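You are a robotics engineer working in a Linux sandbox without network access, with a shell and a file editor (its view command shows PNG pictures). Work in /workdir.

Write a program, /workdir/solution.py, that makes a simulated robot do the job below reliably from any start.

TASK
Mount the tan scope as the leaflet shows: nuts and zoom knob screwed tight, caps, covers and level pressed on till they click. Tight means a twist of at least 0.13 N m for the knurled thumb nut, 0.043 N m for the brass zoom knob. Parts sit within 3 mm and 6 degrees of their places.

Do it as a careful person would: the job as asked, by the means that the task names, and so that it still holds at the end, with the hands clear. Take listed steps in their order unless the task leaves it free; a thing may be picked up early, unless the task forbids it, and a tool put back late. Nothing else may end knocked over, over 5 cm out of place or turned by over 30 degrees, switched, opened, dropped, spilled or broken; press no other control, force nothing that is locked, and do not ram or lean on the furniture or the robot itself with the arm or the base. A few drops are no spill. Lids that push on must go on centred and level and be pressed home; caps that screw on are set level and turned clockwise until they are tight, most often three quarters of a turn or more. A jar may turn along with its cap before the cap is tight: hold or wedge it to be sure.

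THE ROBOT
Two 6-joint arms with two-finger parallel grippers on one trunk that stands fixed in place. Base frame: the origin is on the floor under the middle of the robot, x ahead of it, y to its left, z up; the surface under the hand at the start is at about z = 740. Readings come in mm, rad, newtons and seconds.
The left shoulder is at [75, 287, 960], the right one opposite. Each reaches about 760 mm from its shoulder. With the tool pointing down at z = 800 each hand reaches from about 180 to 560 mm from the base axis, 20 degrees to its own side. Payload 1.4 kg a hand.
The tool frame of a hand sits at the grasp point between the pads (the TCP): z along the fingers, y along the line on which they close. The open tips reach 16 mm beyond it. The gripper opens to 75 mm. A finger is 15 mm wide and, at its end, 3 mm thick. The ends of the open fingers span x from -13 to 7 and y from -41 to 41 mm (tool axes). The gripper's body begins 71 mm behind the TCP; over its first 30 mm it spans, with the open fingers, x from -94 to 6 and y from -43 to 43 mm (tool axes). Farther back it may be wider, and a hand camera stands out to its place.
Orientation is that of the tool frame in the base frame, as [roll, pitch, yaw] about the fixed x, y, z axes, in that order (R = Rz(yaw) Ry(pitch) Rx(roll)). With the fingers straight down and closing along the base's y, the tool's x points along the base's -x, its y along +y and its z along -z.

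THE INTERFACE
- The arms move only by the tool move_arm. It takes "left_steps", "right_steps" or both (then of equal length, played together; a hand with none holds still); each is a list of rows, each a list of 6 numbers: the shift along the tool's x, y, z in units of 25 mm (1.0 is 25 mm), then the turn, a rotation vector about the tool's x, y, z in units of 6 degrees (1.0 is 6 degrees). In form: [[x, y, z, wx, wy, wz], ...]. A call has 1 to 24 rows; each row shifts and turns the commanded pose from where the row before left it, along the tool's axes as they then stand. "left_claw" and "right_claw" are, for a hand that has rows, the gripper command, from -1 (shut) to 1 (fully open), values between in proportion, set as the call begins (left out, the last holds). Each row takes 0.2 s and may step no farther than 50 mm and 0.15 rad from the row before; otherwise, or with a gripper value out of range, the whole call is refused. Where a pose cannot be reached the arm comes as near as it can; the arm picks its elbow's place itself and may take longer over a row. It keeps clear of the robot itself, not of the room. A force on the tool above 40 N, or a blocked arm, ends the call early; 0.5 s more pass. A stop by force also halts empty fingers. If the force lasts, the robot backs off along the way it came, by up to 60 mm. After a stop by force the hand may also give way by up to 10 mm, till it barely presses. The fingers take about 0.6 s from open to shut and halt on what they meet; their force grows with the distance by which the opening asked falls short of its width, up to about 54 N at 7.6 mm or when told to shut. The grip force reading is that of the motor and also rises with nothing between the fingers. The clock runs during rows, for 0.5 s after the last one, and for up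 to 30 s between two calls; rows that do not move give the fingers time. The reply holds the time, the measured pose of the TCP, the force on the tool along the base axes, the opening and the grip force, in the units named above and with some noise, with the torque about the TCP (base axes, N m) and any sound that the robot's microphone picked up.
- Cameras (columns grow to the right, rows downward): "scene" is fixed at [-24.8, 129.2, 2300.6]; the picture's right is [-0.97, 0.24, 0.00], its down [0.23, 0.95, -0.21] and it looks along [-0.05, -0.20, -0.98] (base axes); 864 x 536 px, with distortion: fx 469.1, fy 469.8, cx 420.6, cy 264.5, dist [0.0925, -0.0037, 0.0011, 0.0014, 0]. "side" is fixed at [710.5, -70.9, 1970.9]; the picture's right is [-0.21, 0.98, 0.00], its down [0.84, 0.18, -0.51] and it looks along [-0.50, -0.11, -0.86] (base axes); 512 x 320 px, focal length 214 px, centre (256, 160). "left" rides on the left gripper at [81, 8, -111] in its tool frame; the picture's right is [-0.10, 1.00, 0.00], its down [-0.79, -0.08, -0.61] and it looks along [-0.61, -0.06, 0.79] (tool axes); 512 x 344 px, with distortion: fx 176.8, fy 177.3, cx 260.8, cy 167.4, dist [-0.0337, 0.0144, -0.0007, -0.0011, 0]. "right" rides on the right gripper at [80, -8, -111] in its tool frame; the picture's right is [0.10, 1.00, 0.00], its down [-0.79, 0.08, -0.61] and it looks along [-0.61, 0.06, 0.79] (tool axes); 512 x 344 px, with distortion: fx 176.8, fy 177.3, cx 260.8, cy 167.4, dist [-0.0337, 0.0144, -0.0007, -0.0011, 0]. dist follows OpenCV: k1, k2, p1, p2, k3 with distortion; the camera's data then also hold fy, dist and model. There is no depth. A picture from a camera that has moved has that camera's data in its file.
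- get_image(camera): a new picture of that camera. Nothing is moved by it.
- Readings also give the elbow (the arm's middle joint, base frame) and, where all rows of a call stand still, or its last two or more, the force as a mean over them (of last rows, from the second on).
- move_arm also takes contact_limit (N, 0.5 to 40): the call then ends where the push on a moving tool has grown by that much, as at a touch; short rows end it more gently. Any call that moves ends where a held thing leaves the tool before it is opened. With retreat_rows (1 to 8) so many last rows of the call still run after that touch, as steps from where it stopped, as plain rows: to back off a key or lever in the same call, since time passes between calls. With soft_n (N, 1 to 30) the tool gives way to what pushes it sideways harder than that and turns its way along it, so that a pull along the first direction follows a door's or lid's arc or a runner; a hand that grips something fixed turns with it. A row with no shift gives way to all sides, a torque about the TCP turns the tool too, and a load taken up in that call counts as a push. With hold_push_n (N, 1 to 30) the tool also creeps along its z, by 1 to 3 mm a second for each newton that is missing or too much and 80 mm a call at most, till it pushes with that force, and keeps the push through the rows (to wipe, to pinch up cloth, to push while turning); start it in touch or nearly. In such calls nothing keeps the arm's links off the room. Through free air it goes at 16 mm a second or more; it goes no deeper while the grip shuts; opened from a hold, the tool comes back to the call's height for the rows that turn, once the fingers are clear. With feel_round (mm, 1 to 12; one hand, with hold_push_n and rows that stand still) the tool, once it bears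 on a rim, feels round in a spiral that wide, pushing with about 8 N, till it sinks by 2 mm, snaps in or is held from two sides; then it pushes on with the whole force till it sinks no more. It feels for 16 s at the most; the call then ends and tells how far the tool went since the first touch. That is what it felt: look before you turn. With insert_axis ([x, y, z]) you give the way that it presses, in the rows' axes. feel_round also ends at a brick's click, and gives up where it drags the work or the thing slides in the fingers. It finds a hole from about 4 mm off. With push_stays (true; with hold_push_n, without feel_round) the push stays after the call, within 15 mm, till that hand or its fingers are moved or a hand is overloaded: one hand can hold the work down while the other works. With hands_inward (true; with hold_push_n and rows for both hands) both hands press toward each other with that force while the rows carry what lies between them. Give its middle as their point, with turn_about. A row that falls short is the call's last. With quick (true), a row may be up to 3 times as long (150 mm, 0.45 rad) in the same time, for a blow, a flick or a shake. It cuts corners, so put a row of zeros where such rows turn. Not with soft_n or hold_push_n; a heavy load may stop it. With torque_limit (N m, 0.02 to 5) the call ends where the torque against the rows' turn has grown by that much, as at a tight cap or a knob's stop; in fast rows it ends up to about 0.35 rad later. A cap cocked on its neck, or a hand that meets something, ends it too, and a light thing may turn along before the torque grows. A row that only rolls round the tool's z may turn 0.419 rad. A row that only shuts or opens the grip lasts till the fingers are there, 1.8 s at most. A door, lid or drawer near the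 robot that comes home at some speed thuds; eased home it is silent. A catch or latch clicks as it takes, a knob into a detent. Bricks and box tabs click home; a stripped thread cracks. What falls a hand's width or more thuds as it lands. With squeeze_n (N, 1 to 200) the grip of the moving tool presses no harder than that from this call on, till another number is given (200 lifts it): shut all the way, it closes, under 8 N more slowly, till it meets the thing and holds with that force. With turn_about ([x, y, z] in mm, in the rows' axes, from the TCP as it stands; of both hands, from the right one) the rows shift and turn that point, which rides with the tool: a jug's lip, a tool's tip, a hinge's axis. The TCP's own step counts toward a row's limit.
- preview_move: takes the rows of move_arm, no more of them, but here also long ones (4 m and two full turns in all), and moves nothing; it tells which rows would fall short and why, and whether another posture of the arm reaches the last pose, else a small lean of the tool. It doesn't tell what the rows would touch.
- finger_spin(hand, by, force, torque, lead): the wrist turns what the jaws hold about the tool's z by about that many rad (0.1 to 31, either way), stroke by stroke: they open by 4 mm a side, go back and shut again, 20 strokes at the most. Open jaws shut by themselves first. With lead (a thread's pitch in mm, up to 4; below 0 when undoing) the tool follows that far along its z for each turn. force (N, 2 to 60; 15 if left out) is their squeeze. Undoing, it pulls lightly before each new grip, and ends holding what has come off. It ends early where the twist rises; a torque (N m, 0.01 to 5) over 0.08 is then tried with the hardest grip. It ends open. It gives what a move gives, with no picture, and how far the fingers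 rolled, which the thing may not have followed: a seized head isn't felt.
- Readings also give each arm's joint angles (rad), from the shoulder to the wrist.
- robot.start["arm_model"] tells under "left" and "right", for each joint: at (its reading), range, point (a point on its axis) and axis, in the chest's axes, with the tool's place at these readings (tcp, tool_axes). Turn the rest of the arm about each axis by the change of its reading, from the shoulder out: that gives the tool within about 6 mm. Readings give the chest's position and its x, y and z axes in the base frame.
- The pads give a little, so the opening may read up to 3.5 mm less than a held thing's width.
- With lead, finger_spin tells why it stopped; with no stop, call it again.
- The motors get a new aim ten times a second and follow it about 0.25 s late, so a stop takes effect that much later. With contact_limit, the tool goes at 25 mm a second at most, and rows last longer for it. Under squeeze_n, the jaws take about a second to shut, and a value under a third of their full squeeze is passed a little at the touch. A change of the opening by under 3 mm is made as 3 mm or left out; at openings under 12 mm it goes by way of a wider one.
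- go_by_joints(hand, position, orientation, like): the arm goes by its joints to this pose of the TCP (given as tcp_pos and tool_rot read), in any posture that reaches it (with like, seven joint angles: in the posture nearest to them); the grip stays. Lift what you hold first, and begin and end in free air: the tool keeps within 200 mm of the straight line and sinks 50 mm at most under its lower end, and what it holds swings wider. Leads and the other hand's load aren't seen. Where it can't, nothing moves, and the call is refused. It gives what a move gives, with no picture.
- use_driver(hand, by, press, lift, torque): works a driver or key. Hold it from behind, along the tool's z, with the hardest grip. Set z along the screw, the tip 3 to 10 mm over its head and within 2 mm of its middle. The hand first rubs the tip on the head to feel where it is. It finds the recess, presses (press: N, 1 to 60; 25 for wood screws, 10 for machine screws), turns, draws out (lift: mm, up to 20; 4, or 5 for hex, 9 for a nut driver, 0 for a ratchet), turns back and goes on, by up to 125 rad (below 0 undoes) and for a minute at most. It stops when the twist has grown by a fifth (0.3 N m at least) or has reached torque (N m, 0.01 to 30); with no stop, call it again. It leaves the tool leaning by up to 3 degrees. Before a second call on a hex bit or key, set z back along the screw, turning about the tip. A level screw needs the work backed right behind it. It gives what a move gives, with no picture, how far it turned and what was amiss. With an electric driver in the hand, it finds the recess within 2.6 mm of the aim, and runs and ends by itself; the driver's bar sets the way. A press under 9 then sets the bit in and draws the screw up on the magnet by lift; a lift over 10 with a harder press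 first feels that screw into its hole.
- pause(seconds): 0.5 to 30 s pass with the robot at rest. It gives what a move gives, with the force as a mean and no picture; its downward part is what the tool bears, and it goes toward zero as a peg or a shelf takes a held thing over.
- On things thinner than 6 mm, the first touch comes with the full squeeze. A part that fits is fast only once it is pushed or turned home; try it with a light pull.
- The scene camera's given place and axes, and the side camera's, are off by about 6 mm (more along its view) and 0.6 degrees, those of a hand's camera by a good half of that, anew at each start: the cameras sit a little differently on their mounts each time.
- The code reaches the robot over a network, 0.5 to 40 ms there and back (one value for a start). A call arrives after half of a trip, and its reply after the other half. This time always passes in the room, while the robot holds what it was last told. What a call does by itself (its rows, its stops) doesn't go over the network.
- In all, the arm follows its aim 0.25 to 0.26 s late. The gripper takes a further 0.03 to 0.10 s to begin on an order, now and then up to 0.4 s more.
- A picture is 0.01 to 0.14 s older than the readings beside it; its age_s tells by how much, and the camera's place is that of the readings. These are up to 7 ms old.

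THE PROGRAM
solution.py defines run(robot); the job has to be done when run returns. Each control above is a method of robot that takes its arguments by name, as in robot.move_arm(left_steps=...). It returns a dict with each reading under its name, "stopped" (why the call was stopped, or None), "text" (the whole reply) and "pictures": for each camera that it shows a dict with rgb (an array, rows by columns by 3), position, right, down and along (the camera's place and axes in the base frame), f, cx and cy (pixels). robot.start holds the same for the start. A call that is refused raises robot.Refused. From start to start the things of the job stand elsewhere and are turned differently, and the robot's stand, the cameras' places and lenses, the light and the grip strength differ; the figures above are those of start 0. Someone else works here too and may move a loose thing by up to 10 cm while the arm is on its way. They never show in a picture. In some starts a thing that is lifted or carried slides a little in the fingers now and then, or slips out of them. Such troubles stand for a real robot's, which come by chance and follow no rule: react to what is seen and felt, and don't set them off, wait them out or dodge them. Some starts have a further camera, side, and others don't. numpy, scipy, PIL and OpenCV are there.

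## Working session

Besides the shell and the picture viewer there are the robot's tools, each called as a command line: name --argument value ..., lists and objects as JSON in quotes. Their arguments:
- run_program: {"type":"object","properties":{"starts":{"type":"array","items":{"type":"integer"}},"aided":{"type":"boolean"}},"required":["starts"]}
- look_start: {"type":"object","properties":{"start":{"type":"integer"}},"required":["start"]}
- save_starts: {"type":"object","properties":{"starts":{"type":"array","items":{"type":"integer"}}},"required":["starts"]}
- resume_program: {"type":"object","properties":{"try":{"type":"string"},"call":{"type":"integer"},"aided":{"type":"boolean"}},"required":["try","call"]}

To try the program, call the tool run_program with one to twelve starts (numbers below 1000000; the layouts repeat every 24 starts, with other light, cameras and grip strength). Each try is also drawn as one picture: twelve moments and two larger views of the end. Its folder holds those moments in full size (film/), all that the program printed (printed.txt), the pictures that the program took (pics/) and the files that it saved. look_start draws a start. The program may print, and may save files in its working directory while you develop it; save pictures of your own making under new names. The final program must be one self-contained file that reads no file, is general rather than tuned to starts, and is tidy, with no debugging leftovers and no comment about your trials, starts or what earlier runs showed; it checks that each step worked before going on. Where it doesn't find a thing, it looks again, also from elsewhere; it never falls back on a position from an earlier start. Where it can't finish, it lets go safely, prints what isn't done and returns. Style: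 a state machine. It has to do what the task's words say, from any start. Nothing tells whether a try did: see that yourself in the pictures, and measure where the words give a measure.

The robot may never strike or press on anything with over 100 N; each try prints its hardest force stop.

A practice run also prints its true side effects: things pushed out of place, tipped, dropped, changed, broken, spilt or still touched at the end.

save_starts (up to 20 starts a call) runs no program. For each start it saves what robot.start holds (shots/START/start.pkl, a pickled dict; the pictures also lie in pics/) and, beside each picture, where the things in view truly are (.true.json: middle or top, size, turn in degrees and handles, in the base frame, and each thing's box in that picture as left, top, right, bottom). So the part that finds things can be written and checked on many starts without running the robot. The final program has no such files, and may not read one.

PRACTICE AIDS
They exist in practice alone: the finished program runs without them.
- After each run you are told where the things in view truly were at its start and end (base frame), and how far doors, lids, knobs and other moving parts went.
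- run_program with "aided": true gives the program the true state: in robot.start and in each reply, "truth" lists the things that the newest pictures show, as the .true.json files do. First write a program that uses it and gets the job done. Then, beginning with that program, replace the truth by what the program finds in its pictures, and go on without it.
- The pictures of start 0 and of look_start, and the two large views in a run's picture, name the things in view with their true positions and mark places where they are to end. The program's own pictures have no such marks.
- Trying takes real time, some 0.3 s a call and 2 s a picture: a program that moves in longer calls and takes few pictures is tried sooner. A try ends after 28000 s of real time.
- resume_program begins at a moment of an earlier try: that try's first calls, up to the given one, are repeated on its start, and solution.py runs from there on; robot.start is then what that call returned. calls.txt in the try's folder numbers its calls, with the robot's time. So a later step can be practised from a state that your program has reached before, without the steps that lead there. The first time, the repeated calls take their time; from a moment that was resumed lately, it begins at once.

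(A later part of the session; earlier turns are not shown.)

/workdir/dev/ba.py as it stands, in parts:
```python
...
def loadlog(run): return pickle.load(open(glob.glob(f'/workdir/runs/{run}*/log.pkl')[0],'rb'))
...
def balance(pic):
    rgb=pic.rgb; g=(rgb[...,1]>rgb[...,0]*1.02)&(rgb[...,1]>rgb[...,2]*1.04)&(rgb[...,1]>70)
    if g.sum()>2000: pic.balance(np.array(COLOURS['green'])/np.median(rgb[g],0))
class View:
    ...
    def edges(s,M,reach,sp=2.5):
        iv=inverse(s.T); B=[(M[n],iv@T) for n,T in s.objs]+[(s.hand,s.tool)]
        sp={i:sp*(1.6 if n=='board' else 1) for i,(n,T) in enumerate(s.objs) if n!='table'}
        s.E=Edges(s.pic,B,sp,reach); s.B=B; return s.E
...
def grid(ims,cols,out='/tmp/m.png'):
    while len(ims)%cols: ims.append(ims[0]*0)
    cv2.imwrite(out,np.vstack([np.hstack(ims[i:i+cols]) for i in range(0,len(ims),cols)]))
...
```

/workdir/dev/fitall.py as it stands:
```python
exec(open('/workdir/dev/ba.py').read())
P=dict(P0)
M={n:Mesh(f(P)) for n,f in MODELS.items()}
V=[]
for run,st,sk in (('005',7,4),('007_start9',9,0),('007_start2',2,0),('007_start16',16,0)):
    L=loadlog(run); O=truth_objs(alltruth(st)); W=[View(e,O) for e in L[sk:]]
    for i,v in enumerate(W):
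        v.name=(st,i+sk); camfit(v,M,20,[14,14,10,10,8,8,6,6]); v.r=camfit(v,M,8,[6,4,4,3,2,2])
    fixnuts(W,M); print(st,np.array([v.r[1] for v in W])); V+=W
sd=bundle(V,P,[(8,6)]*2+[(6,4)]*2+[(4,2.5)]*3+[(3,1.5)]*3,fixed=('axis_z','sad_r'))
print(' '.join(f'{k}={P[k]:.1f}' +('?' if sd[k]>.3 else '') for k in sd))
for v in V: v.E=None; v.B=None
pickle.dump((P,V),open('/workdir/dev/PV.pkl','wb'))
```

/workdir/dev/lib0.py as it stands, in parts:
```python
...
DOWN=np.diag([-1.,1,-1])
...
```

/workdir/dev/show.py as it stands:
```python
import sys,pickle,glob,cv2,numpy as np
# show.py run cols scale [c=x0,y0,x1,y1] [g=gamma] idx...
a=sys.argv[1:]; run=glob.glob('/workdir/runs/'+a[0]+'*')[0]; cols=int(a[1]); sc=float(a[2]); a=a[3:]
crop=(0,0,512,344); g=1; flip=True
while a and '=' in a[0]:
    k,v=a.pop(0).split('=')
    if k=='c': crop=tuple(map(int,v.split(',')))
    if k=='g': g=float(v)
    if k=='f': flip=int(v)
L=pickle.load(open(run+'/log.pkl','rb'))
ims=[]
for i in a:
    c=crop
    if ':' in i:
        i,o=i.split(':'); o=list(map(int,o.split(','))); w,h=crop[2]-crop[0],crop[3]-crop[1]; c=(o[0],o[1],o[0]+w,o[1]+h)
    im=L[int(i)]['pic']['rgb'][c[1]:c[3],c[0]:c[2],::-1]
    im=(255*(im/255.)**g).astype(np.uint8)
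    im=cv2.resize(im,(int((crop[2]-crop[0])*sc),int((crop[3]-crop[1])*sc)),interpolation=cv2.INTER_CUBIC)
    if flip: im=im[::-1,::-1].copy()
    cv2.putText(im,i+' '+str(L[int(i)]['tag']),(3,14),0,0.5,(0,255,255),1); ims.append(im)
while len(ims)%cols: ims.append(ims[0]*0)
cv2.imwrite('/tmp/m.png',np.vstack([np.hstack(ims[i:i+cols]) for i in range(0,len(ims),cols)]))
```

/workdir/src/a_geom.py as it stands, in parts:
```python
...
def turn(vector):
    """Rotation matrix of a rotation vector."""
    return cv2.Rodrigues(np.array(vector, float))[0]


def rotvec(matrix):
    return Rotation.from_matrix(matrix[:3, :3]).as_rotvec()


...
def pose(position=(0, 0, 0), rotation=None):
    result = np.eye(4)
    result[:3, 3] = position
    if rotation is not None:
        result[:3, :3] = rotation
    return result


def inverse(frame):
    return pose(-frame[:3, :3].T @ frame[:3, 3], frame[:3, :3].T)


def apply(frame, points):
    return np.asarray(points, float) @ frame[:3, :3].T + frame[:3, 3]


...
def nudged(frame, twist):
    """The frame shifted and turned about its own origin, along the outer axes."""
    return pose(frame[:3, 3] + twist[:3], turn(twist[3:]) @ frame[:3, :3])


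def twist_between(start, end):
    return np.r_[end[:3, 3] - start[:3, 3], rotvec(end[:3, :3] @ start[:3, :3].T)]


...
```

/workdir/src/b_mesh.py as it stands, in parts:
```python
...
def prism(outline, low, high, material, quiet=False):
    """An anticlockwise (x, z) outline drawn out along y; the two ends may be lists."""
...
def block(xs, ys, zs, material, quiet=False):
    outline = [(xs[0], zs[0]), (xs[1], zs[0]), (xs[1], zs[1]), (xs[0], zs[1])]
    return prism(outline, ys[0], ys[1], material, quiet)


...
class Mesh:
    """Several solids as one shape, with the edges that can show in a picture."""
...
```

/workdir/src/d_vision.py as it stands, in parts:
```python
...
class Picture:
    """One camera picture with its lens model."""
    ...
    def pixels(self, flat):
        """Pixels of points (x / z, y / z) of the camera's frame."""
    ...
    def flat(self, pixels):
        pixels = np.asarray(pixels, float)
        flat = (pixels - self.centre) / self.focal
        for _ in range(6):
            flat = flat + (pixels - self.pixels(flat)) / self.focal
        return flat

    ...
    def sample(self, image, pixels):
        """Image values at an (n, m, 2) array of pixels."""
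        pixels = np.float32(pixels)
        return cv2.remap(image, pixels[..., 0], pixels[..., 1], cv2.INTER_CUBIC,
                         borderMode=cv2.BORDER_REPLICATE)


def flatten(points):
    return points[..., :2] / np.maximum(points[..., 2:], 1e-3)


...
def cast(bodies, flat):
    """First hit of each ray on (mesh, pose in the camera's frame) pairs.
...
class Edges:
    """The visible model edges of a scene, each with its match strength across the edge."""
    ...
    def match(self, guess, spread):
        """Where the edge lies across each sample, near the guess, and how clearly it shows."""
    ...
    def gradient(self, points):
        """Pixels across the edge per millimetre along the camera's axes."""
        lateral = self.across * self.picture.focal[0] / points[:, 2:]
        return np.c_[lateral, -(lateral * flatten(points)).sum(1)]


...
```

View /tmp/m.png

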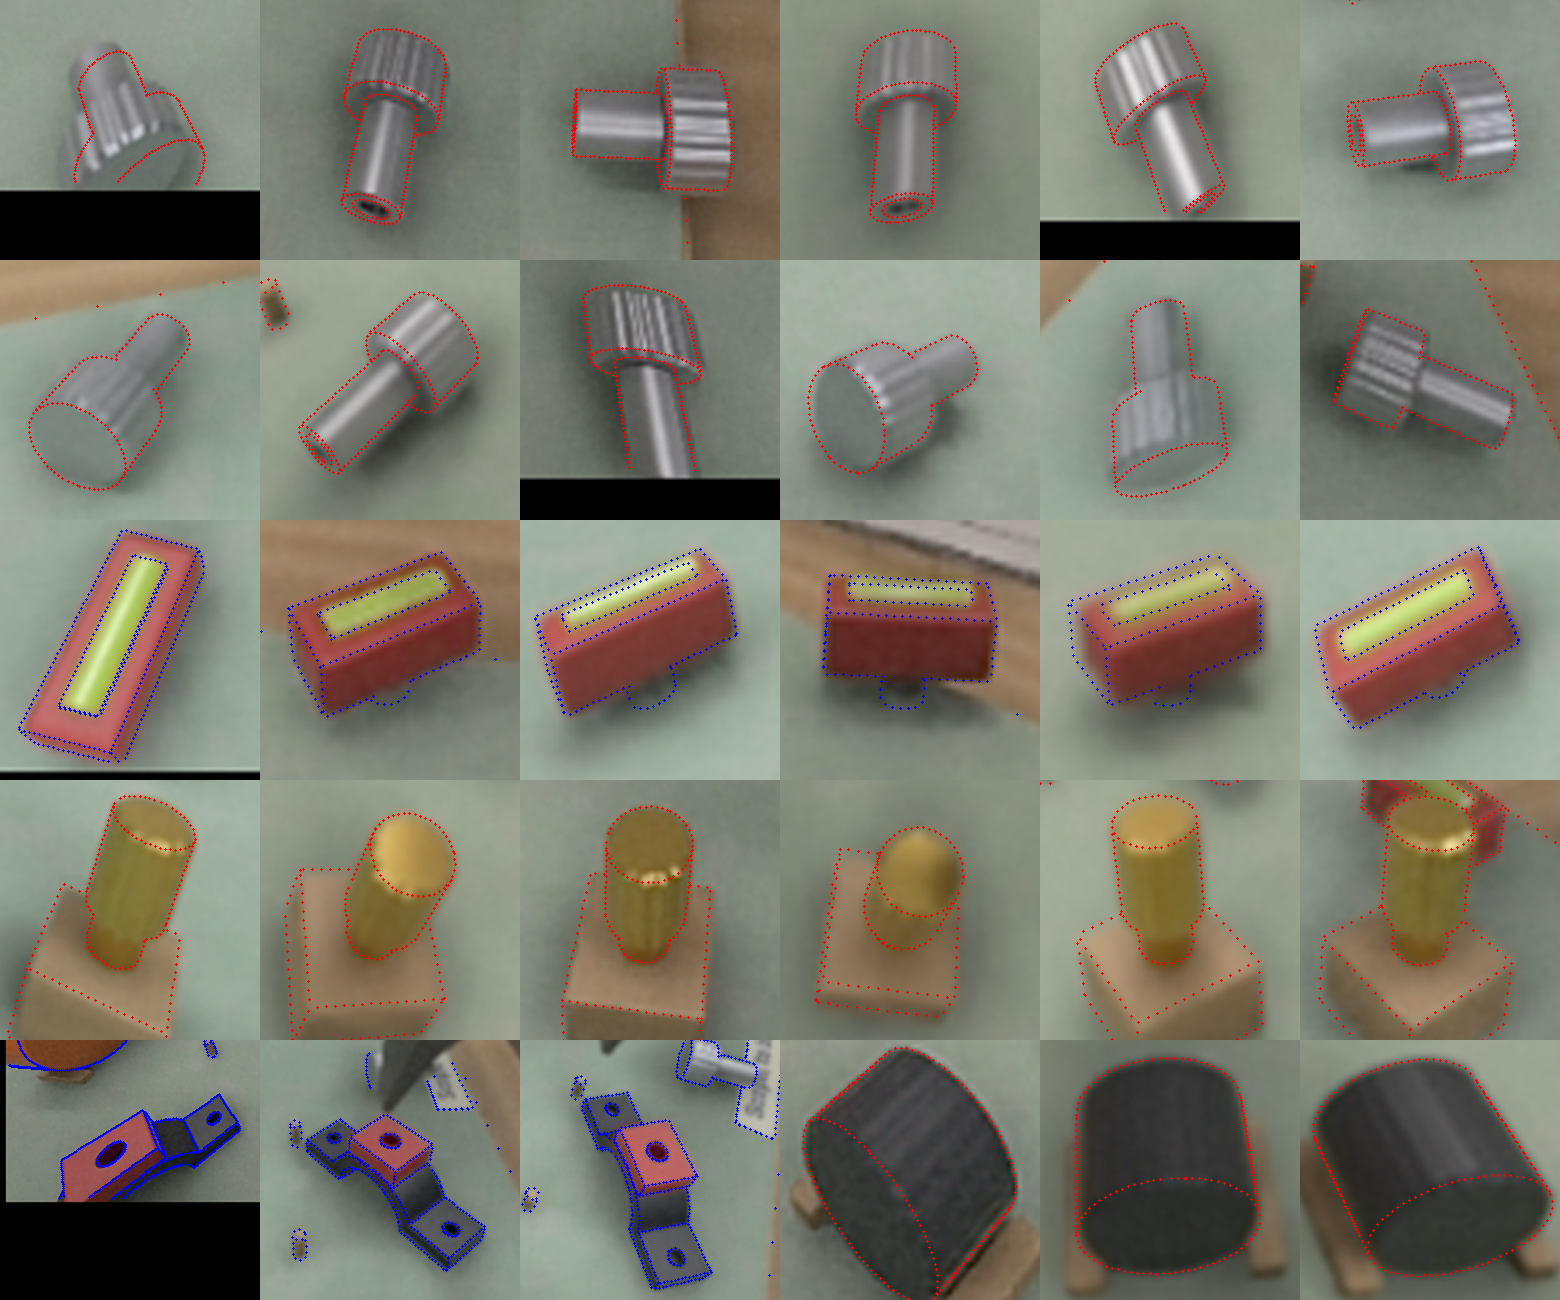

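```bash
cd /workdir; cat > dev/errm.py <<'E'
exec(open('/workdir/dev/ba.py').read())
P,V=pickle.load(open('/workdir/dev/PV.pkl','rb'))
def chain(side,q):
    s=1 if side=='right' else -1
    R1=turn([0,0,s*q[0]]); o=np.array([60,-300*s,960.]); ph=q[1]+q[2]+q[3]-np.pi
    p2=o+R1@[20,0,0]; p3=p2+R1@turn([0,q[1],0])@[0,0,264]; p4=p3+R1@turn([0,q[1]+q[2]-np.pi/2,0])@[245,0,60]
    R4=R1@turn([0,ph,0]); W=p4+R4@[0,0,-74]; R5=R4@turn([-s*(q[4]-np.pi/2),0,0]); R=R5@turn([0,0,-s*q[5]])@DOWN
    pts=np.array([o,p2,p3,p4,W,W]); ax=np.array([Z,R1[:,1],R1[:,1],R1[:,1],R4[:,0],R5[:,2]])
    com=[(1.47,(p2+p3)/2,1),(0.98,(p3+p4)/2,2),(0.47,p4+R4@[30,0,-55],3),(0.4,W+R5@[0,0,-10],4),(0.7,W+R@[3,0,75],5)]
    tau=np.array([sum(m*9.81e-3*np.cross(c-pts[j],-Z)@ax[j] for m,c,k in com if k>=j) for j in range(6)])
    return pts,ax,tau
def reg(v):
    pts,ax,tau=chain(v.e['side'],v.e['q']); c=v.pic.given[:3,3]; R=v.pic.given[:3,:3]
    J=np.vstack([np.cross(ax,c-pts).T,ax.T]); Rc=np.kron(np.eye(2),R)
    return J,tau,Rc
if __name__=='__main__':
  for st in (7,9,2,16):
    for side in ('right','left'):
        W=[v for v in V if v.name[0]==st and v.e['side']==side and v.fit[1]>.33]
        for mode in (0,1):
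            A=[];y=[];Wt=[]
            for v in W:
                J,tau,Rc=reg(v); A.append(np.c_[J,Rc,J*tau*mode]); y.append(twist_between(v.pic.given,v.T))
                Wt.append(np.linalg.inv(4*np.linalg.inv(v.H+np.diag([1e-2]*3+[100]*3))+np.diag([.5**2]*3+[.003**2]*3)))
            pr=np.diag(1/np.array([.03]*6+[3]*3+[.006]*3+[.01]*6)**2); w=np.ones(len(W))
            for it in range(5):
                x=np.linalg.solve(pr+sum(k*a.T@m@a for a,m,k in zip(A,Wt,w)),sum(k*a.T@m@b for a,m,b,k in zip(A,Wt,y,w)))
                r=np.array([b-a@x for a,b in zip(A,y)]); chi=np.array([q@m@q for q,m in zip(r,Wt)]); w=1/(1+chi/12)
            print(st,side,len(W),'chi med %.1f'%np.median(chi),'res',np.median(abs(r[:,:3]),0),np.median(abs(r[:,3:]),0)/DEG,'off',x[:6]/DEG,'cam',x[6:9],x[9:12]/DEG,*(('c',x[12:]/DEG) if mode else ()))
E
python3 dev/errm.py
cat > dev/colours.py <<'E'
exec(open('/workdir/dev/ba.py').read())
P,V=pickle.load(open('/workdir/dev/PV.pkl','rb')); P['n_sr']=5.3
M={n:Mesh(f(P)) for n,f in MODELS.items()}
S={}
px=np.stack(np.meshgrid(np.arange(0,512,2),np.arange(0,200,2)),-1)
for v in V[::2]:
    if v.fit[1]<.4: continue
    iv=inverse(v.T); B=[(M[n],iv@T) for n,T in v.objs]+[(v.hand,v.tool)]
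    d,o,m,n=cast(B,v.pic.flat(px).reshape(-1,2)); m=m.reshape(px.shape[:2]); o=o.reshape(m.shape); d=d.reshape(m.shape)
    for name,k in MATERIAL.items():
        e=cv2.erode((m==k).astype(np.uint8),np.ones((3,3)))>0
        e&=d<(330 if name!='finger' else 150)
        if name=='table': e&=d<250
        c=v.pic.colour[px[e][:,1],px[e][:,0]]
        if len(c)>300: c=c[np.random.choice(len(c),300)]
        S.setdefault(name,[]).append(c)
for name,c in S.items():
    c=np.vstack(c)
    if not len(c): continue
    o=c@TO_OPPONENT.T; f=np.c_[np.log(o[:,0]+25),o[:,1:]/(o[:,:1]+25)]
    print(name,len(c),np.median(c,0).round(),'opp',np.median(o,0).round(),(np.diff(np.percentile(o,[10,90],axis=0),axis=0)[0]/2.56).round(1),'feat',np.median(f,0),np.diff(np.percentile(f,[10,90],axis=0),axis=0)[0]/2.56)
E
python3 dev/colours.py
```

```text
7 right 16 chi med 13.6 res [0.96 0.83 0.82] [0.38 0.28 0.17] off [ 0.77 -0.59  0.83 -1.2  -1.38 -0.21] cam [-0.49  3.07 -3.22] [-0.35 -0.48 -0.36]
7 right 16 chi med 9.9 res [0.7  0.92 0.61] [0.4  0.22 0.14] off [ 0.82 -1.98  1.74 -1.07 -1.46 -0.28] cam [-0.66  1.06 -1.66] [-0.34 -0.42 -0.3 ] c [ 0.    0.11 -0.2   0.59  0.16  0.  ]
7 left 10 chi med 12.7 res [1.19 0.77 1.85] [0.08 0.24 0.08] off [-0.34 -0.27  0.71 -1.13  0.77  0.9 ] cam [-2.3   2.4  -5.56] [-0.46 -0.24 -0.15]
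7 left 10 chi med 6.9 res [0.8  0.57 0.99] [0.14 0.15 0.1 ] off [-0.32 -1.41  0.36 -0.91  0.68  0.89] cam [-2.29  1.12 -4.4 ] [-0.46 -0.16 -0.09] c [ 0.    0.09  0.08  0.03  0.59 -0.  ]
9 right 20 chi med 25.9 res [1.11 1.5  0.76] [0.33 0.11 0.07] off [ 0.22  0.53 -0.9   1.52 -0.99  0.07] cam [ 3.08  0.2  -3.21] [-0.32 -0.02 -0.12]
9 right 20 chi med 21.9 res [0.85 1.6  0.62] [0.31 0.12 0.07] off [ 0.21  0.38  0.2   1.64 -0.94  0.08] cam [ 3.08 -0.69 -2.67] [-0.33 -0.04 -0.14] c [ 0.    0.01 -0.27  0.49 -0.09  0.  ]
9 left 17 chi med 26.3 res [1.73 1.41 1.59] [0.19 0.31 0.15] off [-0.84 -0.96  2.1  -3.23  1.75  1.81] cam [-1.46  3.9   3.05] [-0.41  0.08  0.05]
9 left 17 chi med 15.8 res [1.14 1.42 0.8 ] [0.09 0.35 0.21] off [-0.87 -2.12  2.01 -3.02  1.71  1.78] cam [-0.98  3.54  3.13] [-0.31  0.09  0.04] c [ 0.    0.11  0.06 -0.6  -0.11 -0.01]
2 right 20 chi med 57.7 res [1.81 3.16 1.53] [0.27 0.19 0.05] off [-0.4   1.41 -1.82  2.19  0.04  2.74] cam [4.9  2.1  1.53] [ 0.16  0.32 -0.08]
2 right 20 chi med 49.3 res [1.64 3.41 1.5 ] [0.27 0.31 0.05] off [-0.38  2.53 -1.49  2.26  0.    2.74] cam [4.49 2.08 1.23] [ 0.02  0.34 -0.05] c [ 0.   -0.1  -0.1   0.11  0.68 -0.  ]
2 left 19 chi med 18.9 res [1.98 1.65 0.54] [0.15 0.23 0.09] off [ 0.02  1.22 -1.89  2.27  0.85 -0.54] cam [ 2.15 -0.95 -6.02] [ 0.28 -0.11 -0.13]
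2 left 19 chi med 12.3 res [1.33 1.62 0.53] [0.16 0.25 0.1 ] off [ 0.05  1.19 -1.41  2.31  0.88 -0.59] cam [ 2.04 -2.16 -5.15] [ 0.19 -0.09 -0.1 ] c [ 0.    0.01 -0.17  0.81 -0.35  0.  ]
16 right 20 chi med 8.8 res [0.8 0.7 0.7] [0.19 0.12 0.12] off [ 0.39 -0.48  0.86 -1.45 -0.62  1.02] cam [-0.42 -4.31  5.26] [-0.08 -0.11 -0.15]
16 right 20 chi med 8.2 res [0.58 0.69 0.62] [0.2  0.12 0.11] off [ 0.38 -1.32  1.56 -1.35 -0.6   1.02] cam [-0.39 -5.24  5.99] [-0.11 -0.12 -0.15] c [ 0.    0.07 -0.15  0.26  0.24  0.03]
16 left 19 chi med 11.3 res [1.01 0.68 0.8 ] [0.12 0.16 0.15] off [ 0.53 -0.26  1.03 -1.3  -1.24 -0.24] cam [-1.55 -0.59 -2.15] [-0.02  0.2   0.2 ]
16 left 19 chi med 5.9 res [0.87 0.54 0.74] [0.09 0.19 0.14] off [ 0.55 -1.51  1.25 -1.17 -1.33 -0.26] cam [-1.52 -1.72 -1.48] [0.06 0.2  0.2 ] c [ 0.    0.1  -0.02 -0.05  0.26 -0.  ]
table 18435 [147. 115.  77.] opp [113.  31.  46.] [43.2 13.4 20.2] feat [4.93 0.23 0.35] [0.39 0.09 0.12]
green 20700 [127. 142. 119.] opp [129. -15.  14.] [18.5  3.3  1.9] feat [ 5.04 -0.1   0.09] [0.13 0.02 0.01]
black 17012 [35. 36. 36.] opp [36. -0. -0.] [16.1  1.4  1.5] feat [ 4.11 -0.01 -0.  ] [0.26 0.03 0.03]
steel 7097 [103. 104. 103.] opp [103.  -1.   0.] [46.2  2.6  2.9] feat [ 4.85 -0.01  0.  ] [0.33 0.03 0.02]
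plate 12719 [89. 91. 93.] opp [91. -2. -3.] [27.6  1.4  1.9] feat [ 4.75 -0.01 -0.02] [0.26 0.02 0.02]
tan 12117 [125. 102.  68.] opp [98. 23. 41.] [29.1  6.8  9.6] feat [4.81 0.18 0.34] [0.24 0.02 0.02]
brass 4204 [110.  86.  28.] opp [75. 28. 63.] [24.   8.7 12.6] feat [4.6  0.27 0.62] [0.23 0.07 0.06]
orange 9152 [112.  51.  20.] opp [61. 63. 56.] [30.8 25.1 21.9] feat [4.46 0.77 0.66] [0.33 0.08 0.08]
red 1369 [110.  35.  30.] opp [58. 76. 39.] [24.8 22.6  9.6] feat [4.42 0.86 0.44] [0.26 0.07 0.04]
lime 71 [167. 192.  69.] opp [143. -23.  90.] [19.2  3.6  9.9] feat [ 5.12 -0.13  0.55] [0.11 0.03 0.1 ]
wood 6181 [96. 78. 49.] opp [74. 18. 34.] [29.9  9.2 11.5] feat [4.6  0.19 0.34] [0.32 0.04 0.03]
finger 20700 [39. 38. 33.] opp [37.  1.  5.] [27.9  3.   4.2] feat [4.12 0.02 0.08] [0.33 0.04 0.04]
hole 1663 [9. 8. 8.] opp [ 8. -0. -0.] [11.8  3.9  3.7] feat [ 3.5  -0.   -0.01] [0.3  0.08 0.08]
label 4743 [132. 126. 117.] opp [125.   4.  12.] [42.9 11.3  7.9] feat [5.01 0.02 0.07] [0.31 0.09 0.05]
```

```bash
cd /workdir; cat > /tmp/t.py <<'E'
exec(open('/workdir/dev/errm.py').read().split("if __name__")[0])
import importlib.util,types
l0={}; exec(open('/workdir/dev/lib0.py').read(),l0)
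for st in (9,2,16):
    L=loadlog('007_start%d'%st)
    for side in ('right','left'):
        W=[v for v in V if v.name[0]==st and v.e['side']==side]
        for k,v in enumerate(W):
            if k==0: v.dq=np.zeros(6); continue
            a,b=W[k-1].e,v.e
            if k==1 and side=='left': a=dict(p=np.array([300,400,980.]),R=DOWN)
            mid=(a['p']+b['p'])/2; mid[2]=max(a['p'][2],b['p'][2])+25; Rm=a['R']@turn(rotvec(a['R'].T@b['R'])/2)
            f=.8; q=l0['ik'](side,mid*(1-f)+f*b['p'],Rm@turn(rotvec(Rm.T@b['R'])*f)); v.dq=(b['q']-q)*np.array([1,1,1,1,-1,-1])*np.array([1 if side=='right' else -1,1,1,1,1 if side=='right' else -1,1 if side=='right' else -1])
        W=[v for v in W[1:] if v.fit[1]>.33]
        for mode in (1,2,3):
            A=[];y=[];Wt=[]
            for v in W:
                J,tau,Rc=reg(v); A.append(np.c_[J,Rc,J*tau,J*np.tanh(v.dq/.01)*(mode!=2),J*np.tanh(tau/.05)*(mode!=1)*[0,0,0,1,1,1]]); y.append(twist_between(v.pic.given,v.T))
                Wt.append(np.linalg.inv(4*np.linalg.inv(v.H+np.diag([1e-2]*3+[100]*3))+np.diag([.5**2]*3+[.003**2]*3)))
            pr=np.diag(1/np.array([.03]*6+[3]*3+[.006]*3+[.003]*6+[.01]*12)**2); w=np.ones(len(W))
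            for it in range(5):
                x=np.linalg.solve(pr+sum(k*a.T@m@a for a,m,k in zip(A,Wt,w)),sum(k*a.T@m@b for a,m,b,k in zip(A,Wt,y,w)))
                r=np.array([b-a@x for a,b in zip(A,y)]); chi=np.array([q@m@q for q,m in zip(r,Wt)]); w=1/(1+chi/12)
            if mode<3: print(st,side,mode,'chi %.1f'%np.median(chi),end='; '); continue
            print('chi med %.1f'%np.median(chi),'res',np.median(abs(r[:,:3]),0),np.median(abs(r[:,3:]),0)/DEG,'\n   off',x[:6]/DEG,'cam',x[6:9],x[9:12]/DEG,'\n   c',x[12:18]/DEG,'back',x[18:24]/DEG,'gs',x[27:]/DEG)
E
python3 /tmp/t.py
```

```text
9 right 1 chi 19.6; 9 right 2 chi 21.9; chi med 18.7 res [0.77 1.22 0.54] [0.39 0.19 0.14] 
   off [ 0.18  0.36 -0.71  1.7  -1.08  0.05] cam [ 3.4  -0.58 -1.96] [-0.5   0.02 -0.1 ] 
   c [ 0.    0.02 -0.09  0.19 -0.09 -0.  ] back [-0.2  -0.08  0.02 -0.07  0.05 -0.06] gs [ 0.16  0.3  -0.06]
9 left 1 chi 12.1; 9 left 2 chi 13.6; chi med 11.0 res [1.41 0.93 0.79] [0.1  0.26 0.08] 
   off [-1.   -2.01  2.45 -3.08  1.64  1.76] cam [-0.84  4.02  3.26] [-0.44  0.19  0.11] 
   c [ 0.    0.12 -0.03 -0.29  0.03 -0.  ] back [-0.19 -0.16 -0.04 -0.15  0.04 -0.02] gs [-0.11  0.13 -0.16]
2 right 1 chi 34.3; 2 right 2 chi 39.4; chi med 32.0 res [1.23 2.16 0.96] [0.31 0.29 0.19] 
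   off [-0.35  1.98 -2.12  2.36  0.16  2.7 ] cam [4.25 2.44 2.57] [-0.01  0.36 -0.03] 
   c [ 0.   -0.05  0.04  0.04 -0.06 -0.  ] back [-0.31 -0.05  0.21  0.03 -0.18  0.03] gs [ 0.12  0.41 -0.38]
2 left 1 chi 13.1; 2 left 2 chi 16.0; chi med 13.8 res [1.31 1.55 0.71] [0.15 0.17 0.09] 
   off [-0.04  1.46 -2.16  2.34  0.88 -0.52] cam [ 2.57 -1.4  -5.96] [ 0.31 -0.08 -0.12] 
   c [ 0.   -0.01  0.01  0.2  -0.07 -0.  ] back [-0.17 -0.04  0.02 -0.11 -0.14 -0.01] gs [ 0.05 -0.11 -0.08]
16 right 1 chi 7.9; 16 right 2 chi 6.7; chi med 6.8 res [0.44 0.51 0.53] [0.24 0.06 0.09] 
   off [ 0.39 -1.03  1.11 -1.5  -0.64  1.  ] cam [-0.21 -4.62  5.78] [-0.17 -0.09 -0.13] 
   c [ 0.    0.05 -0.05 -0.   -0.    0.  ] back [-0.1  -0.07 -0.1  -0.06 -0.03 -0.04] gs [0.19 0.11 0.34]
16 left 1 chi 4.9; 16 left 2 chi 4.8; chi med 4.7 res [0.77 0.56 0.56] [0.12 0.18 0.15] 
   off [ 0.55 -1.36  1.27 -1.2  -1.33 -0.26] cam [-1.69 -0.91 -1.71] [0.09 0.19 0.21] 
   c [ 0.    0.09 -0.01 -0.04  0.03 -0.  ] back [-0.06  0.    0.04  0.08  0.01  0.02] gs [-0.15  0.04 -0.03]
```

```bash
cd /workdir
cat > /tmp/t.py <<'E'
exec(open('/workdir/dev/ba.py').read())
L=loadlog('006')
def rect(i,y,s=4,xr=(-170,120),zr=(-240,30)):
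    e=L[i]; P=Picture(e['pic']); T=pose(e['other']['p'],e['other']['R'])
    xs=np.arange(xr[0],xr[1],1/s); zs=np.arange(zr[0],zr[1],1/s)
    G=np.stack(np.broadcast_arrays(xs[None,:],y,zs[:,None]),-1)
    px=P.pixels(flatten(apply(inverse(P.given)@T,G)))
    im=np.clip(255*(np.clip(P.sample(P.rgb,px),0,255)/255)**0.5,0,255).astype(np.uint8)[...,::-1].copy()
    for x in range(xr[0],xr[1],10):
        for z in range(zr[0],zr[1],10): cv2.circle(im,((x-xr[0])*s,(z-zr[0])*s),1,(0,255,255) if x%50 or z%50 else (0,0,255),-1)
        if x%20==0: cv2.putText(im,str(x),((x-xr[0])*s-10,12),0,0.35,(0,255,255))
    for z in range(zr[0],zr[1],20): cv2.putText(im,str(z),(0,(z-zr[0])*s+4),0,0.35,(0,255,255))
    return im
grid([rect(11,40,6,(-120,40),(-110,30))[:810,:870][:810],rect(10,0,3)],2)
E
python3 /tmp/t.py
```

```text
(no output)
```

View /tmp/m.png

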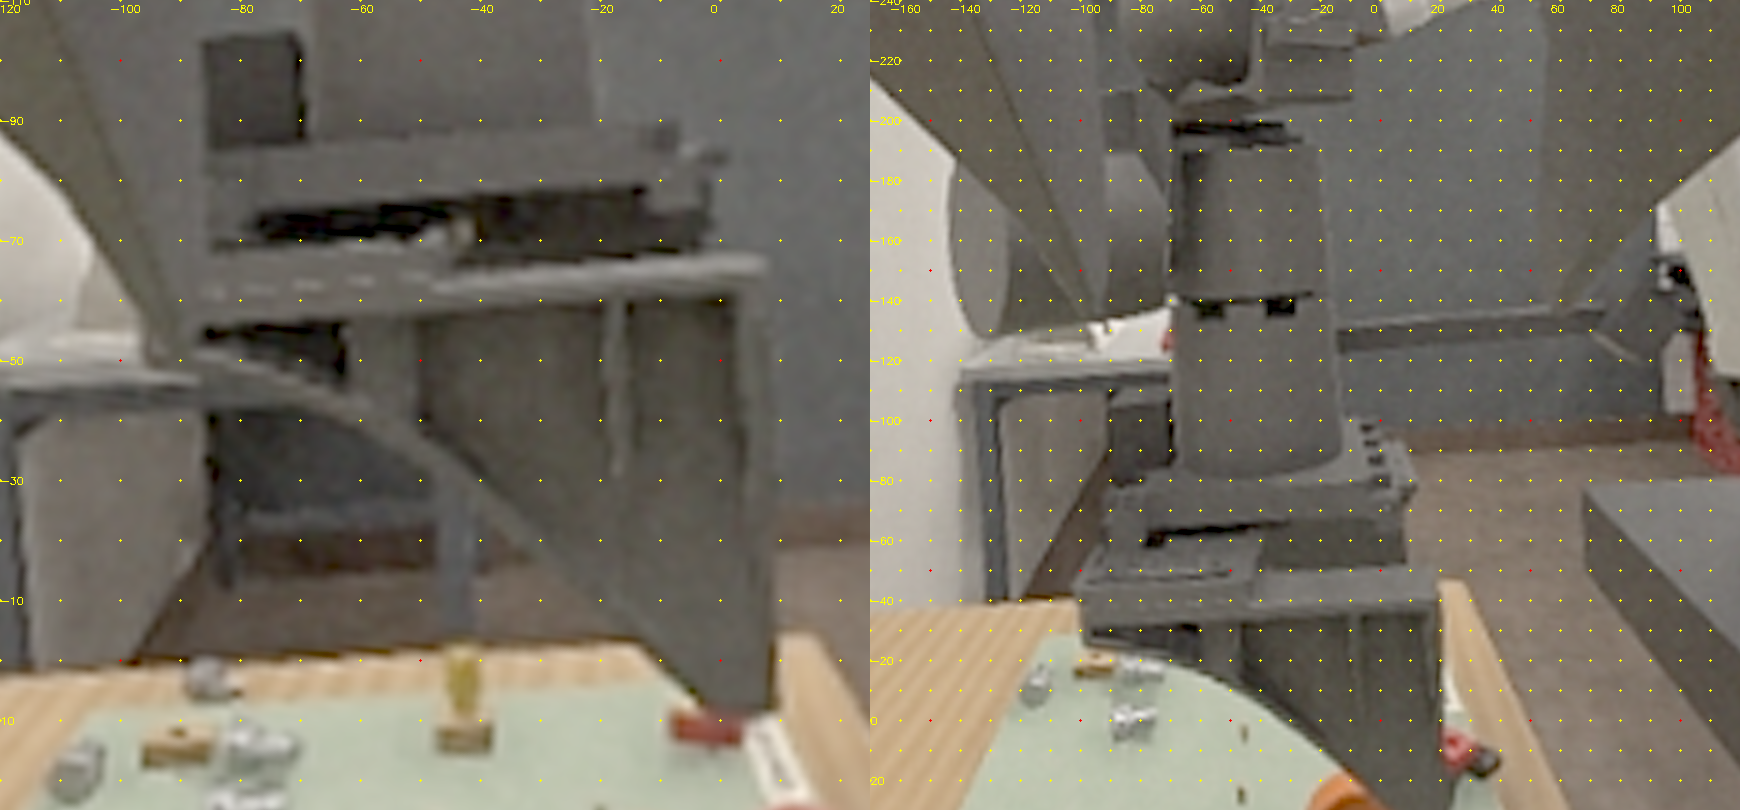

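```bash
cd /workdir; python3 dev/show.py 006 2 4 g=0.55 f=0 c=160,120,360,250 0 2 4 5; cat > /tmp/t.py <<'E'
exec(open('/workdir/dev/ba.py').read())
L=loadlog('006'); print([e['w'] for e in L[:10]])
for i in (0,5):
    e=L[i]; P=Picture(e['pic']); T=inverse(P.given)@pose(e['p'],e['R'])
    print([ (P.pixels(flatten(apply(T,[x,y,z])))).round(1).tolist() for x,z in ((0,0),(7,16),(7,10),(-3,10),(7,-60)) for y in (-37.5,37.5)])
E
python3 /tmp/t.py
```

```text
[74.9, 56.2, 38.2, 19.1, 0.0, 74.9, 56.2, 38.2, 19.1, 0.0]
[[209.6, 157.8], [306.5, 165.4], [213.4, 139.3], [304.6, 147.0], [211.8, 143.1], [306.1, 150.9], [212.7, 153.8], [303.1, 161.0], [179.9, 219.0], [335.3, 227.6]]
[[212.5, 165.3], [307.8, 157.5], [214.4, 147.2], [304.1, 139.3], [212.9, 151.0], [305.6, 143.0], [215.9, 161.0], [305.0, 153.5], [184.0, 226.2], [335.4, 216.7]]
```

View /tmp/m.png

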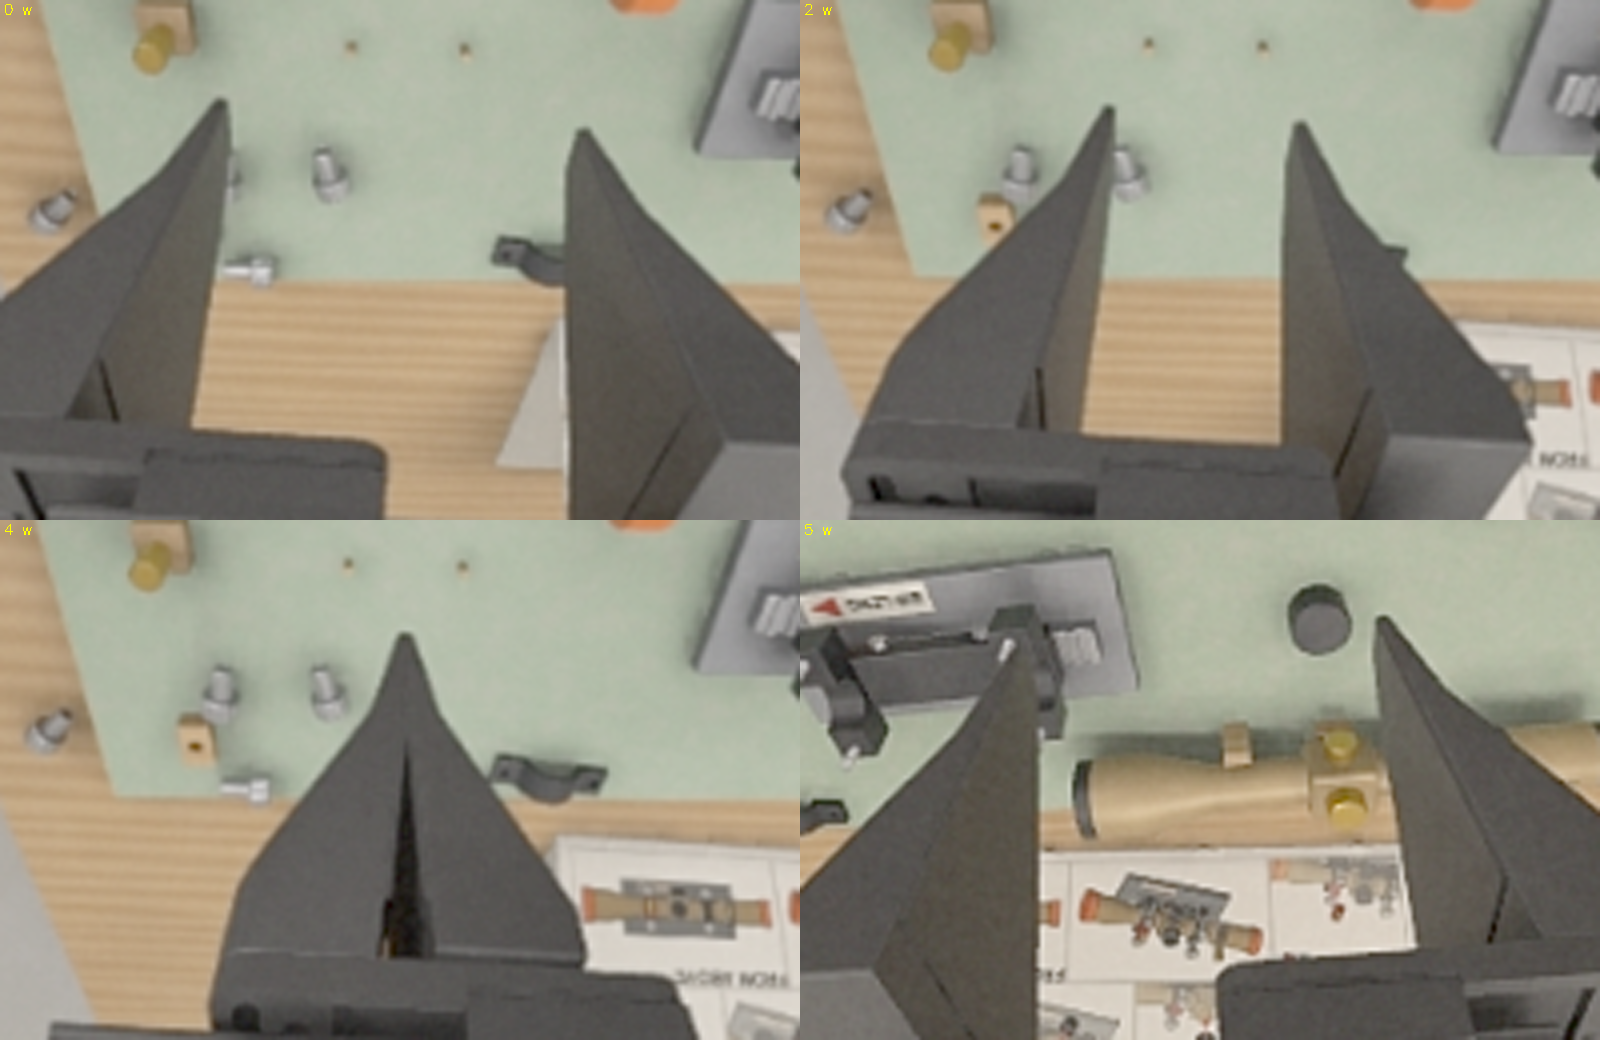

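```bash
cd /workdir; cat > dev/fitfinger.py <<'E'
exec(open('/workdir/dev/ba.py').read())
F=dict(ax=6,az=10,bx=-3,cx=-40,cz=-28,cy=1.5,gx=6,gy=2.5,hx=6,hy=1,hz=-12,ta=2.5,th=7,ti=21,iz=-45,ix=6,tg=23,y0=0)
def fsol(p,w):
    o=[(p['ax'],p['az']),(p['bx'],p['az']),(p['cx'],p['cz']),(-60,-41),(-92,-49),(-92,-60),(p['gx'],-60),(p['ix'],p['iz']),(p['hx'],p['hz'])]
    yi=np.array([0,0,p['cy'],2,2,2,p['gy'],p['gy']*.8,p['hy']])+w/2+p['y0']; t=np.array([p['ta'],p['ta'],12,18,20,22,p['tg'],p['ti'],p['th']])+w/2
    return [prism(o,yi,t,'finger'),prism(o,-t,-yi,'finger'),block((-94,7),(-65,65),(-70,-55),'finger',True)]
G=[]
for s in range(28):
    d=pickle.load(open(f'/workdir/shots/{s}/start.pkl','rb'))
    for side in ('left','right'):
        G.append([dict(pic=d['pictures'][side],side=side,p=d[side+'_tcp_pos'],R=Rotation.from_euler('xyz',d[side+'_tool_rot']).as_matrix(),w=d[side+'_gripper_width'])])
L=loadlog('006'); G+=[L[:4],L[5:9]]
for r in ('005','007_start9','007_start2','007_start16'):
    L=loadlog(r)
    for side in ('left','right'): G.append([e for e in L if e['side']==side][4:12])
pics=[[Picture(e['pic']) for e in g] for g in G]
for g in pics:
    for p in g: balance(p)
M0=[inverse(pose(g[0]['p'],g[0]['R']))@p[0].given for g,p in zip(G,pics)]
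for side in ('left','right'):
    a=np.array([twist_between(np.eye(4),m) for m,g in zip(M0,G) if g[0]['side']==side]); print(side,a.mean(0).round(4).tolist(),a.std(0)*[1,1,1,57,57,57])
Mt=[m.copy() for m in M0]; keys=list(F); K=len(keys); F0=dict(F)
for reach,sg in [(12,8)]*3+[(8,5)]*3+[(5,3)]*3+[(3,1.5)]*4:
    N=K+6*len(G); H=np.zeros((N,N)); b=np.zeros(N); tot=np.zeros(3)
    m0=Mesh(fsol(F,0)); dV=np.stack([(np.vstack([s.vertices for s in fsol({**F,k:F[k]+.01},0)])-m0.vertices)/.01 for k in keys],-1)
    for gi,g in enumerate(G):
        for e,pic in zip(g,pics[gi]):
            m=Mesh(fsol(F,e['w'])); E=Edges(pic,[(m,inverse(Mt[gi]))],{0:2.},reach)
            r,c=E.match(np.zeros(len(E.flat)),sg); w=E.weight*c/(1+(r/(.5*sg))**2)*(E.local[:,2]>-44)*(E.local[:,0]>-38)
            gr=E.gradient(E.points)@Mt[gi][:3,:3].T; ed=m.edges[E.edge]; a=E.along[:,None,None]
            J=np.c_[np.einsum('nc,nck->nk',gr,dV[ed[:,0]]*(1-a)+dV[ed[:,1]]*a),-gr,-np.cross(E.local-Mt[gi][:3,3],gr)]
            ix=np.r_[:K,K+6*gi+np.arange(6)]; H[np.ix_(ix,ix)]+=J.T@(J*w[:,None])*2; b[ix]+=J.T@(w*r)*2; tot+=[(w*r*r).sum(),w.sum(),(E.weight*(E.local[:,2]>-44)*(E.local[:,0]>-38)).sum()]
        s=np.array([2.5]*3+[.005]*3); ix=K+6*gi+np.arange(6); H[ix,ix]+=1/s**2; b[ix]-=twist_between(M0[gi],Mt[gi])/s**2
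    ix=np.arange(K); H[ix,ix]+=1/9; b[ix]-=np.array([F[k]-F0[k] for k in keys])/9
    d=np.linalg.solve(H,b)
    for i,k in enumerate(keys): F[k]+=d[i]
    Mt=[nudged(m,d[K+6*i:][:6]) for i,m in enumerate(Mt)]
print(np.sqrt(tot[0]/tot[1]),tot[1]/tot[2]); print(' '.join(f'{k}={F[k]:.1f}' for k in F))
a=np.array([twist_between(x,y) for x,y in zip(M0,Mt)])*[1,1,1,57,57,57]; print(a.mean(0),a.std(0)); print(a[-8:])
E
python3 dev/fitfinger.py
```

```text
left [80.2933, 7.9496, -111.6795, -0.4964, -0.547, 1.6017] [0.42 0.34 0.24 0.07 0.08 0.07]
right [80.1869, -7.923, -110.3728, -0.5333, -0.4835, 1.4155] [0.62 0.8  0.24 0.07 0.09 0.06]
0.28036616407630716 0.7485503424037725
ax=8.2 az=15.5 bx=-7.3 cx=-40.6 cz=-27.5 cy=0.8 gx=7.4 gy=1.9 hx=5.7 hy=7.0 hz=-11.4 ta=0.4 th=7.4 ti=12.2 iz=-24.6 ix=6.2 tg=25.7 y0=0.4
[ 0.01  0.18 -0.3   0.06 -0.   -0.02] [2.96 2.06 4.24 0.17 0.15 0.13]
[[ 0.81 -1.99 -2.38  0.28 -0.1   0.08]
 [-1.62  0.07 -3.79  0.34 -0.06  0.24]
 [-4.31 -1.73  5.    0.1   0.07 -0.21]
 [ 1.86  3.89 -3.13  0.06 -0.29  0.  ]
 [ 4.64  3.64 -4.7  -0.05  0.25  0.03]
 [-1.82  3.55  0.67  0.2   0.32 -0.26]
 [ 1.98 -2.03  2.2  -0.22  0.08  0.07]
 [-0.76 -0.46 10.15  0.06  0.01 -0.32]]
```

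```bash
cd /workdir; python3 - <<'E'
s=open('dev/fitfinger.py').read()
s=s.replace("F=dict(ax=6,az=10,bx=-3,cx=-40,cz=-28,cy=1.5,gx=6,gy=2.5,hx=6,hy=1,hz=-12,ta=2.5,th=7,ti=21,iz=-45,ix=6,tg=23,y0=0)","F=dict(ax=7,az=15,bx=-7,cx=-40,cz=-24,cy=1,hz=-8,ta=2.5,th=7,ti=22,iz=-45,y0=0)")
s=s.replace("    o=[(p['ax']","    p=dict(p,gx=p['ax']-.2,ix=p['ax']-.1,hx=p['ax'],gy=2,hy=0.6,tg=24)\n    o=[(p['ax']")
s=s.replace("*(E.local[:,0]>-38)\n","*(E.local[:,0]>-38)*(E.materials[:,0]!=E.materials[:,1])\n")
s+='''
ims=[]
for gi,k in ((56,0),(56,2),(57,3),(60,1),(3,0),(65,2)):
    e=G[gi][k]; pic=pics[gi][k]; m=Mesh(fsol(F,e['w'])); E=Edges(pic,[(m,inverse(Mt[gi]))],{0:1.5},3)
    im=cv2.resize((255*(pic.rgb[125:235,170:350,::-1]/255)**.55).astype(np.uint8),None,fx=3,fy=3,interpolation=cv2.INTER_CUBIC)
    for p in (pic.pixels(E.flat)-[170,125]+.5)*3-.5: cv2.circle(im,(int(round(p[0])),int(round(p[1]))),0,(0,0,255),-1)
    ims.append(im)
grid(ims,3)
'''
open('dev/fitfinger.py','w').write(s)
E
python3 dev/fitfinger.py
```

```text
left [80.2933, 7.9496, -111.6795, -0.4964, -0.547, 1.6017] [0.42 0.34 0.24 0.07 0.08 0.07]
right [80.1869, -7.923, -110.3728, -0.5333, -0.4835, 1.4155] [0.62 0.8  0.24 0.07 0.09 0.06]
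0.5025463166559506 0.5480712368812226
ax=8.3 az=11.3 bx=-6.6 cx=-9.3 cz=2.9 cy=-3.3 hz=4.4 ta=-0.6 th=3.1 ti=13.5 iz=-47.0 y0=2.3
[ 1.1   0.13 -0.85  0.03 -0.01 -0.03] [2.92 2.02 4.11 0.14 0.11 0.15]
[[ 2.24 -2.58 -2.76  0.17 -0.32 -0.09]
 [-0.52  0.11 -4.26  0.21 -0.06  0.32]
 [-3.12 -2.41  4.4  -0.05  0.06 -0.41]
 [ 3.    3.85 -3.68 -0.03 -0.32  0.03]
 [ 6.05  2.82 -4.96 -0.13  0.05 -0.27]
 [-0.54  3.51  0.24  0.12  0.2  -0.23]
 [ 3.3  -2.77  1.65 -0.31 -0.04 -0.21]
 [ 0.48  0.16  9.21  0.04 -0.01 -0.04]]
```

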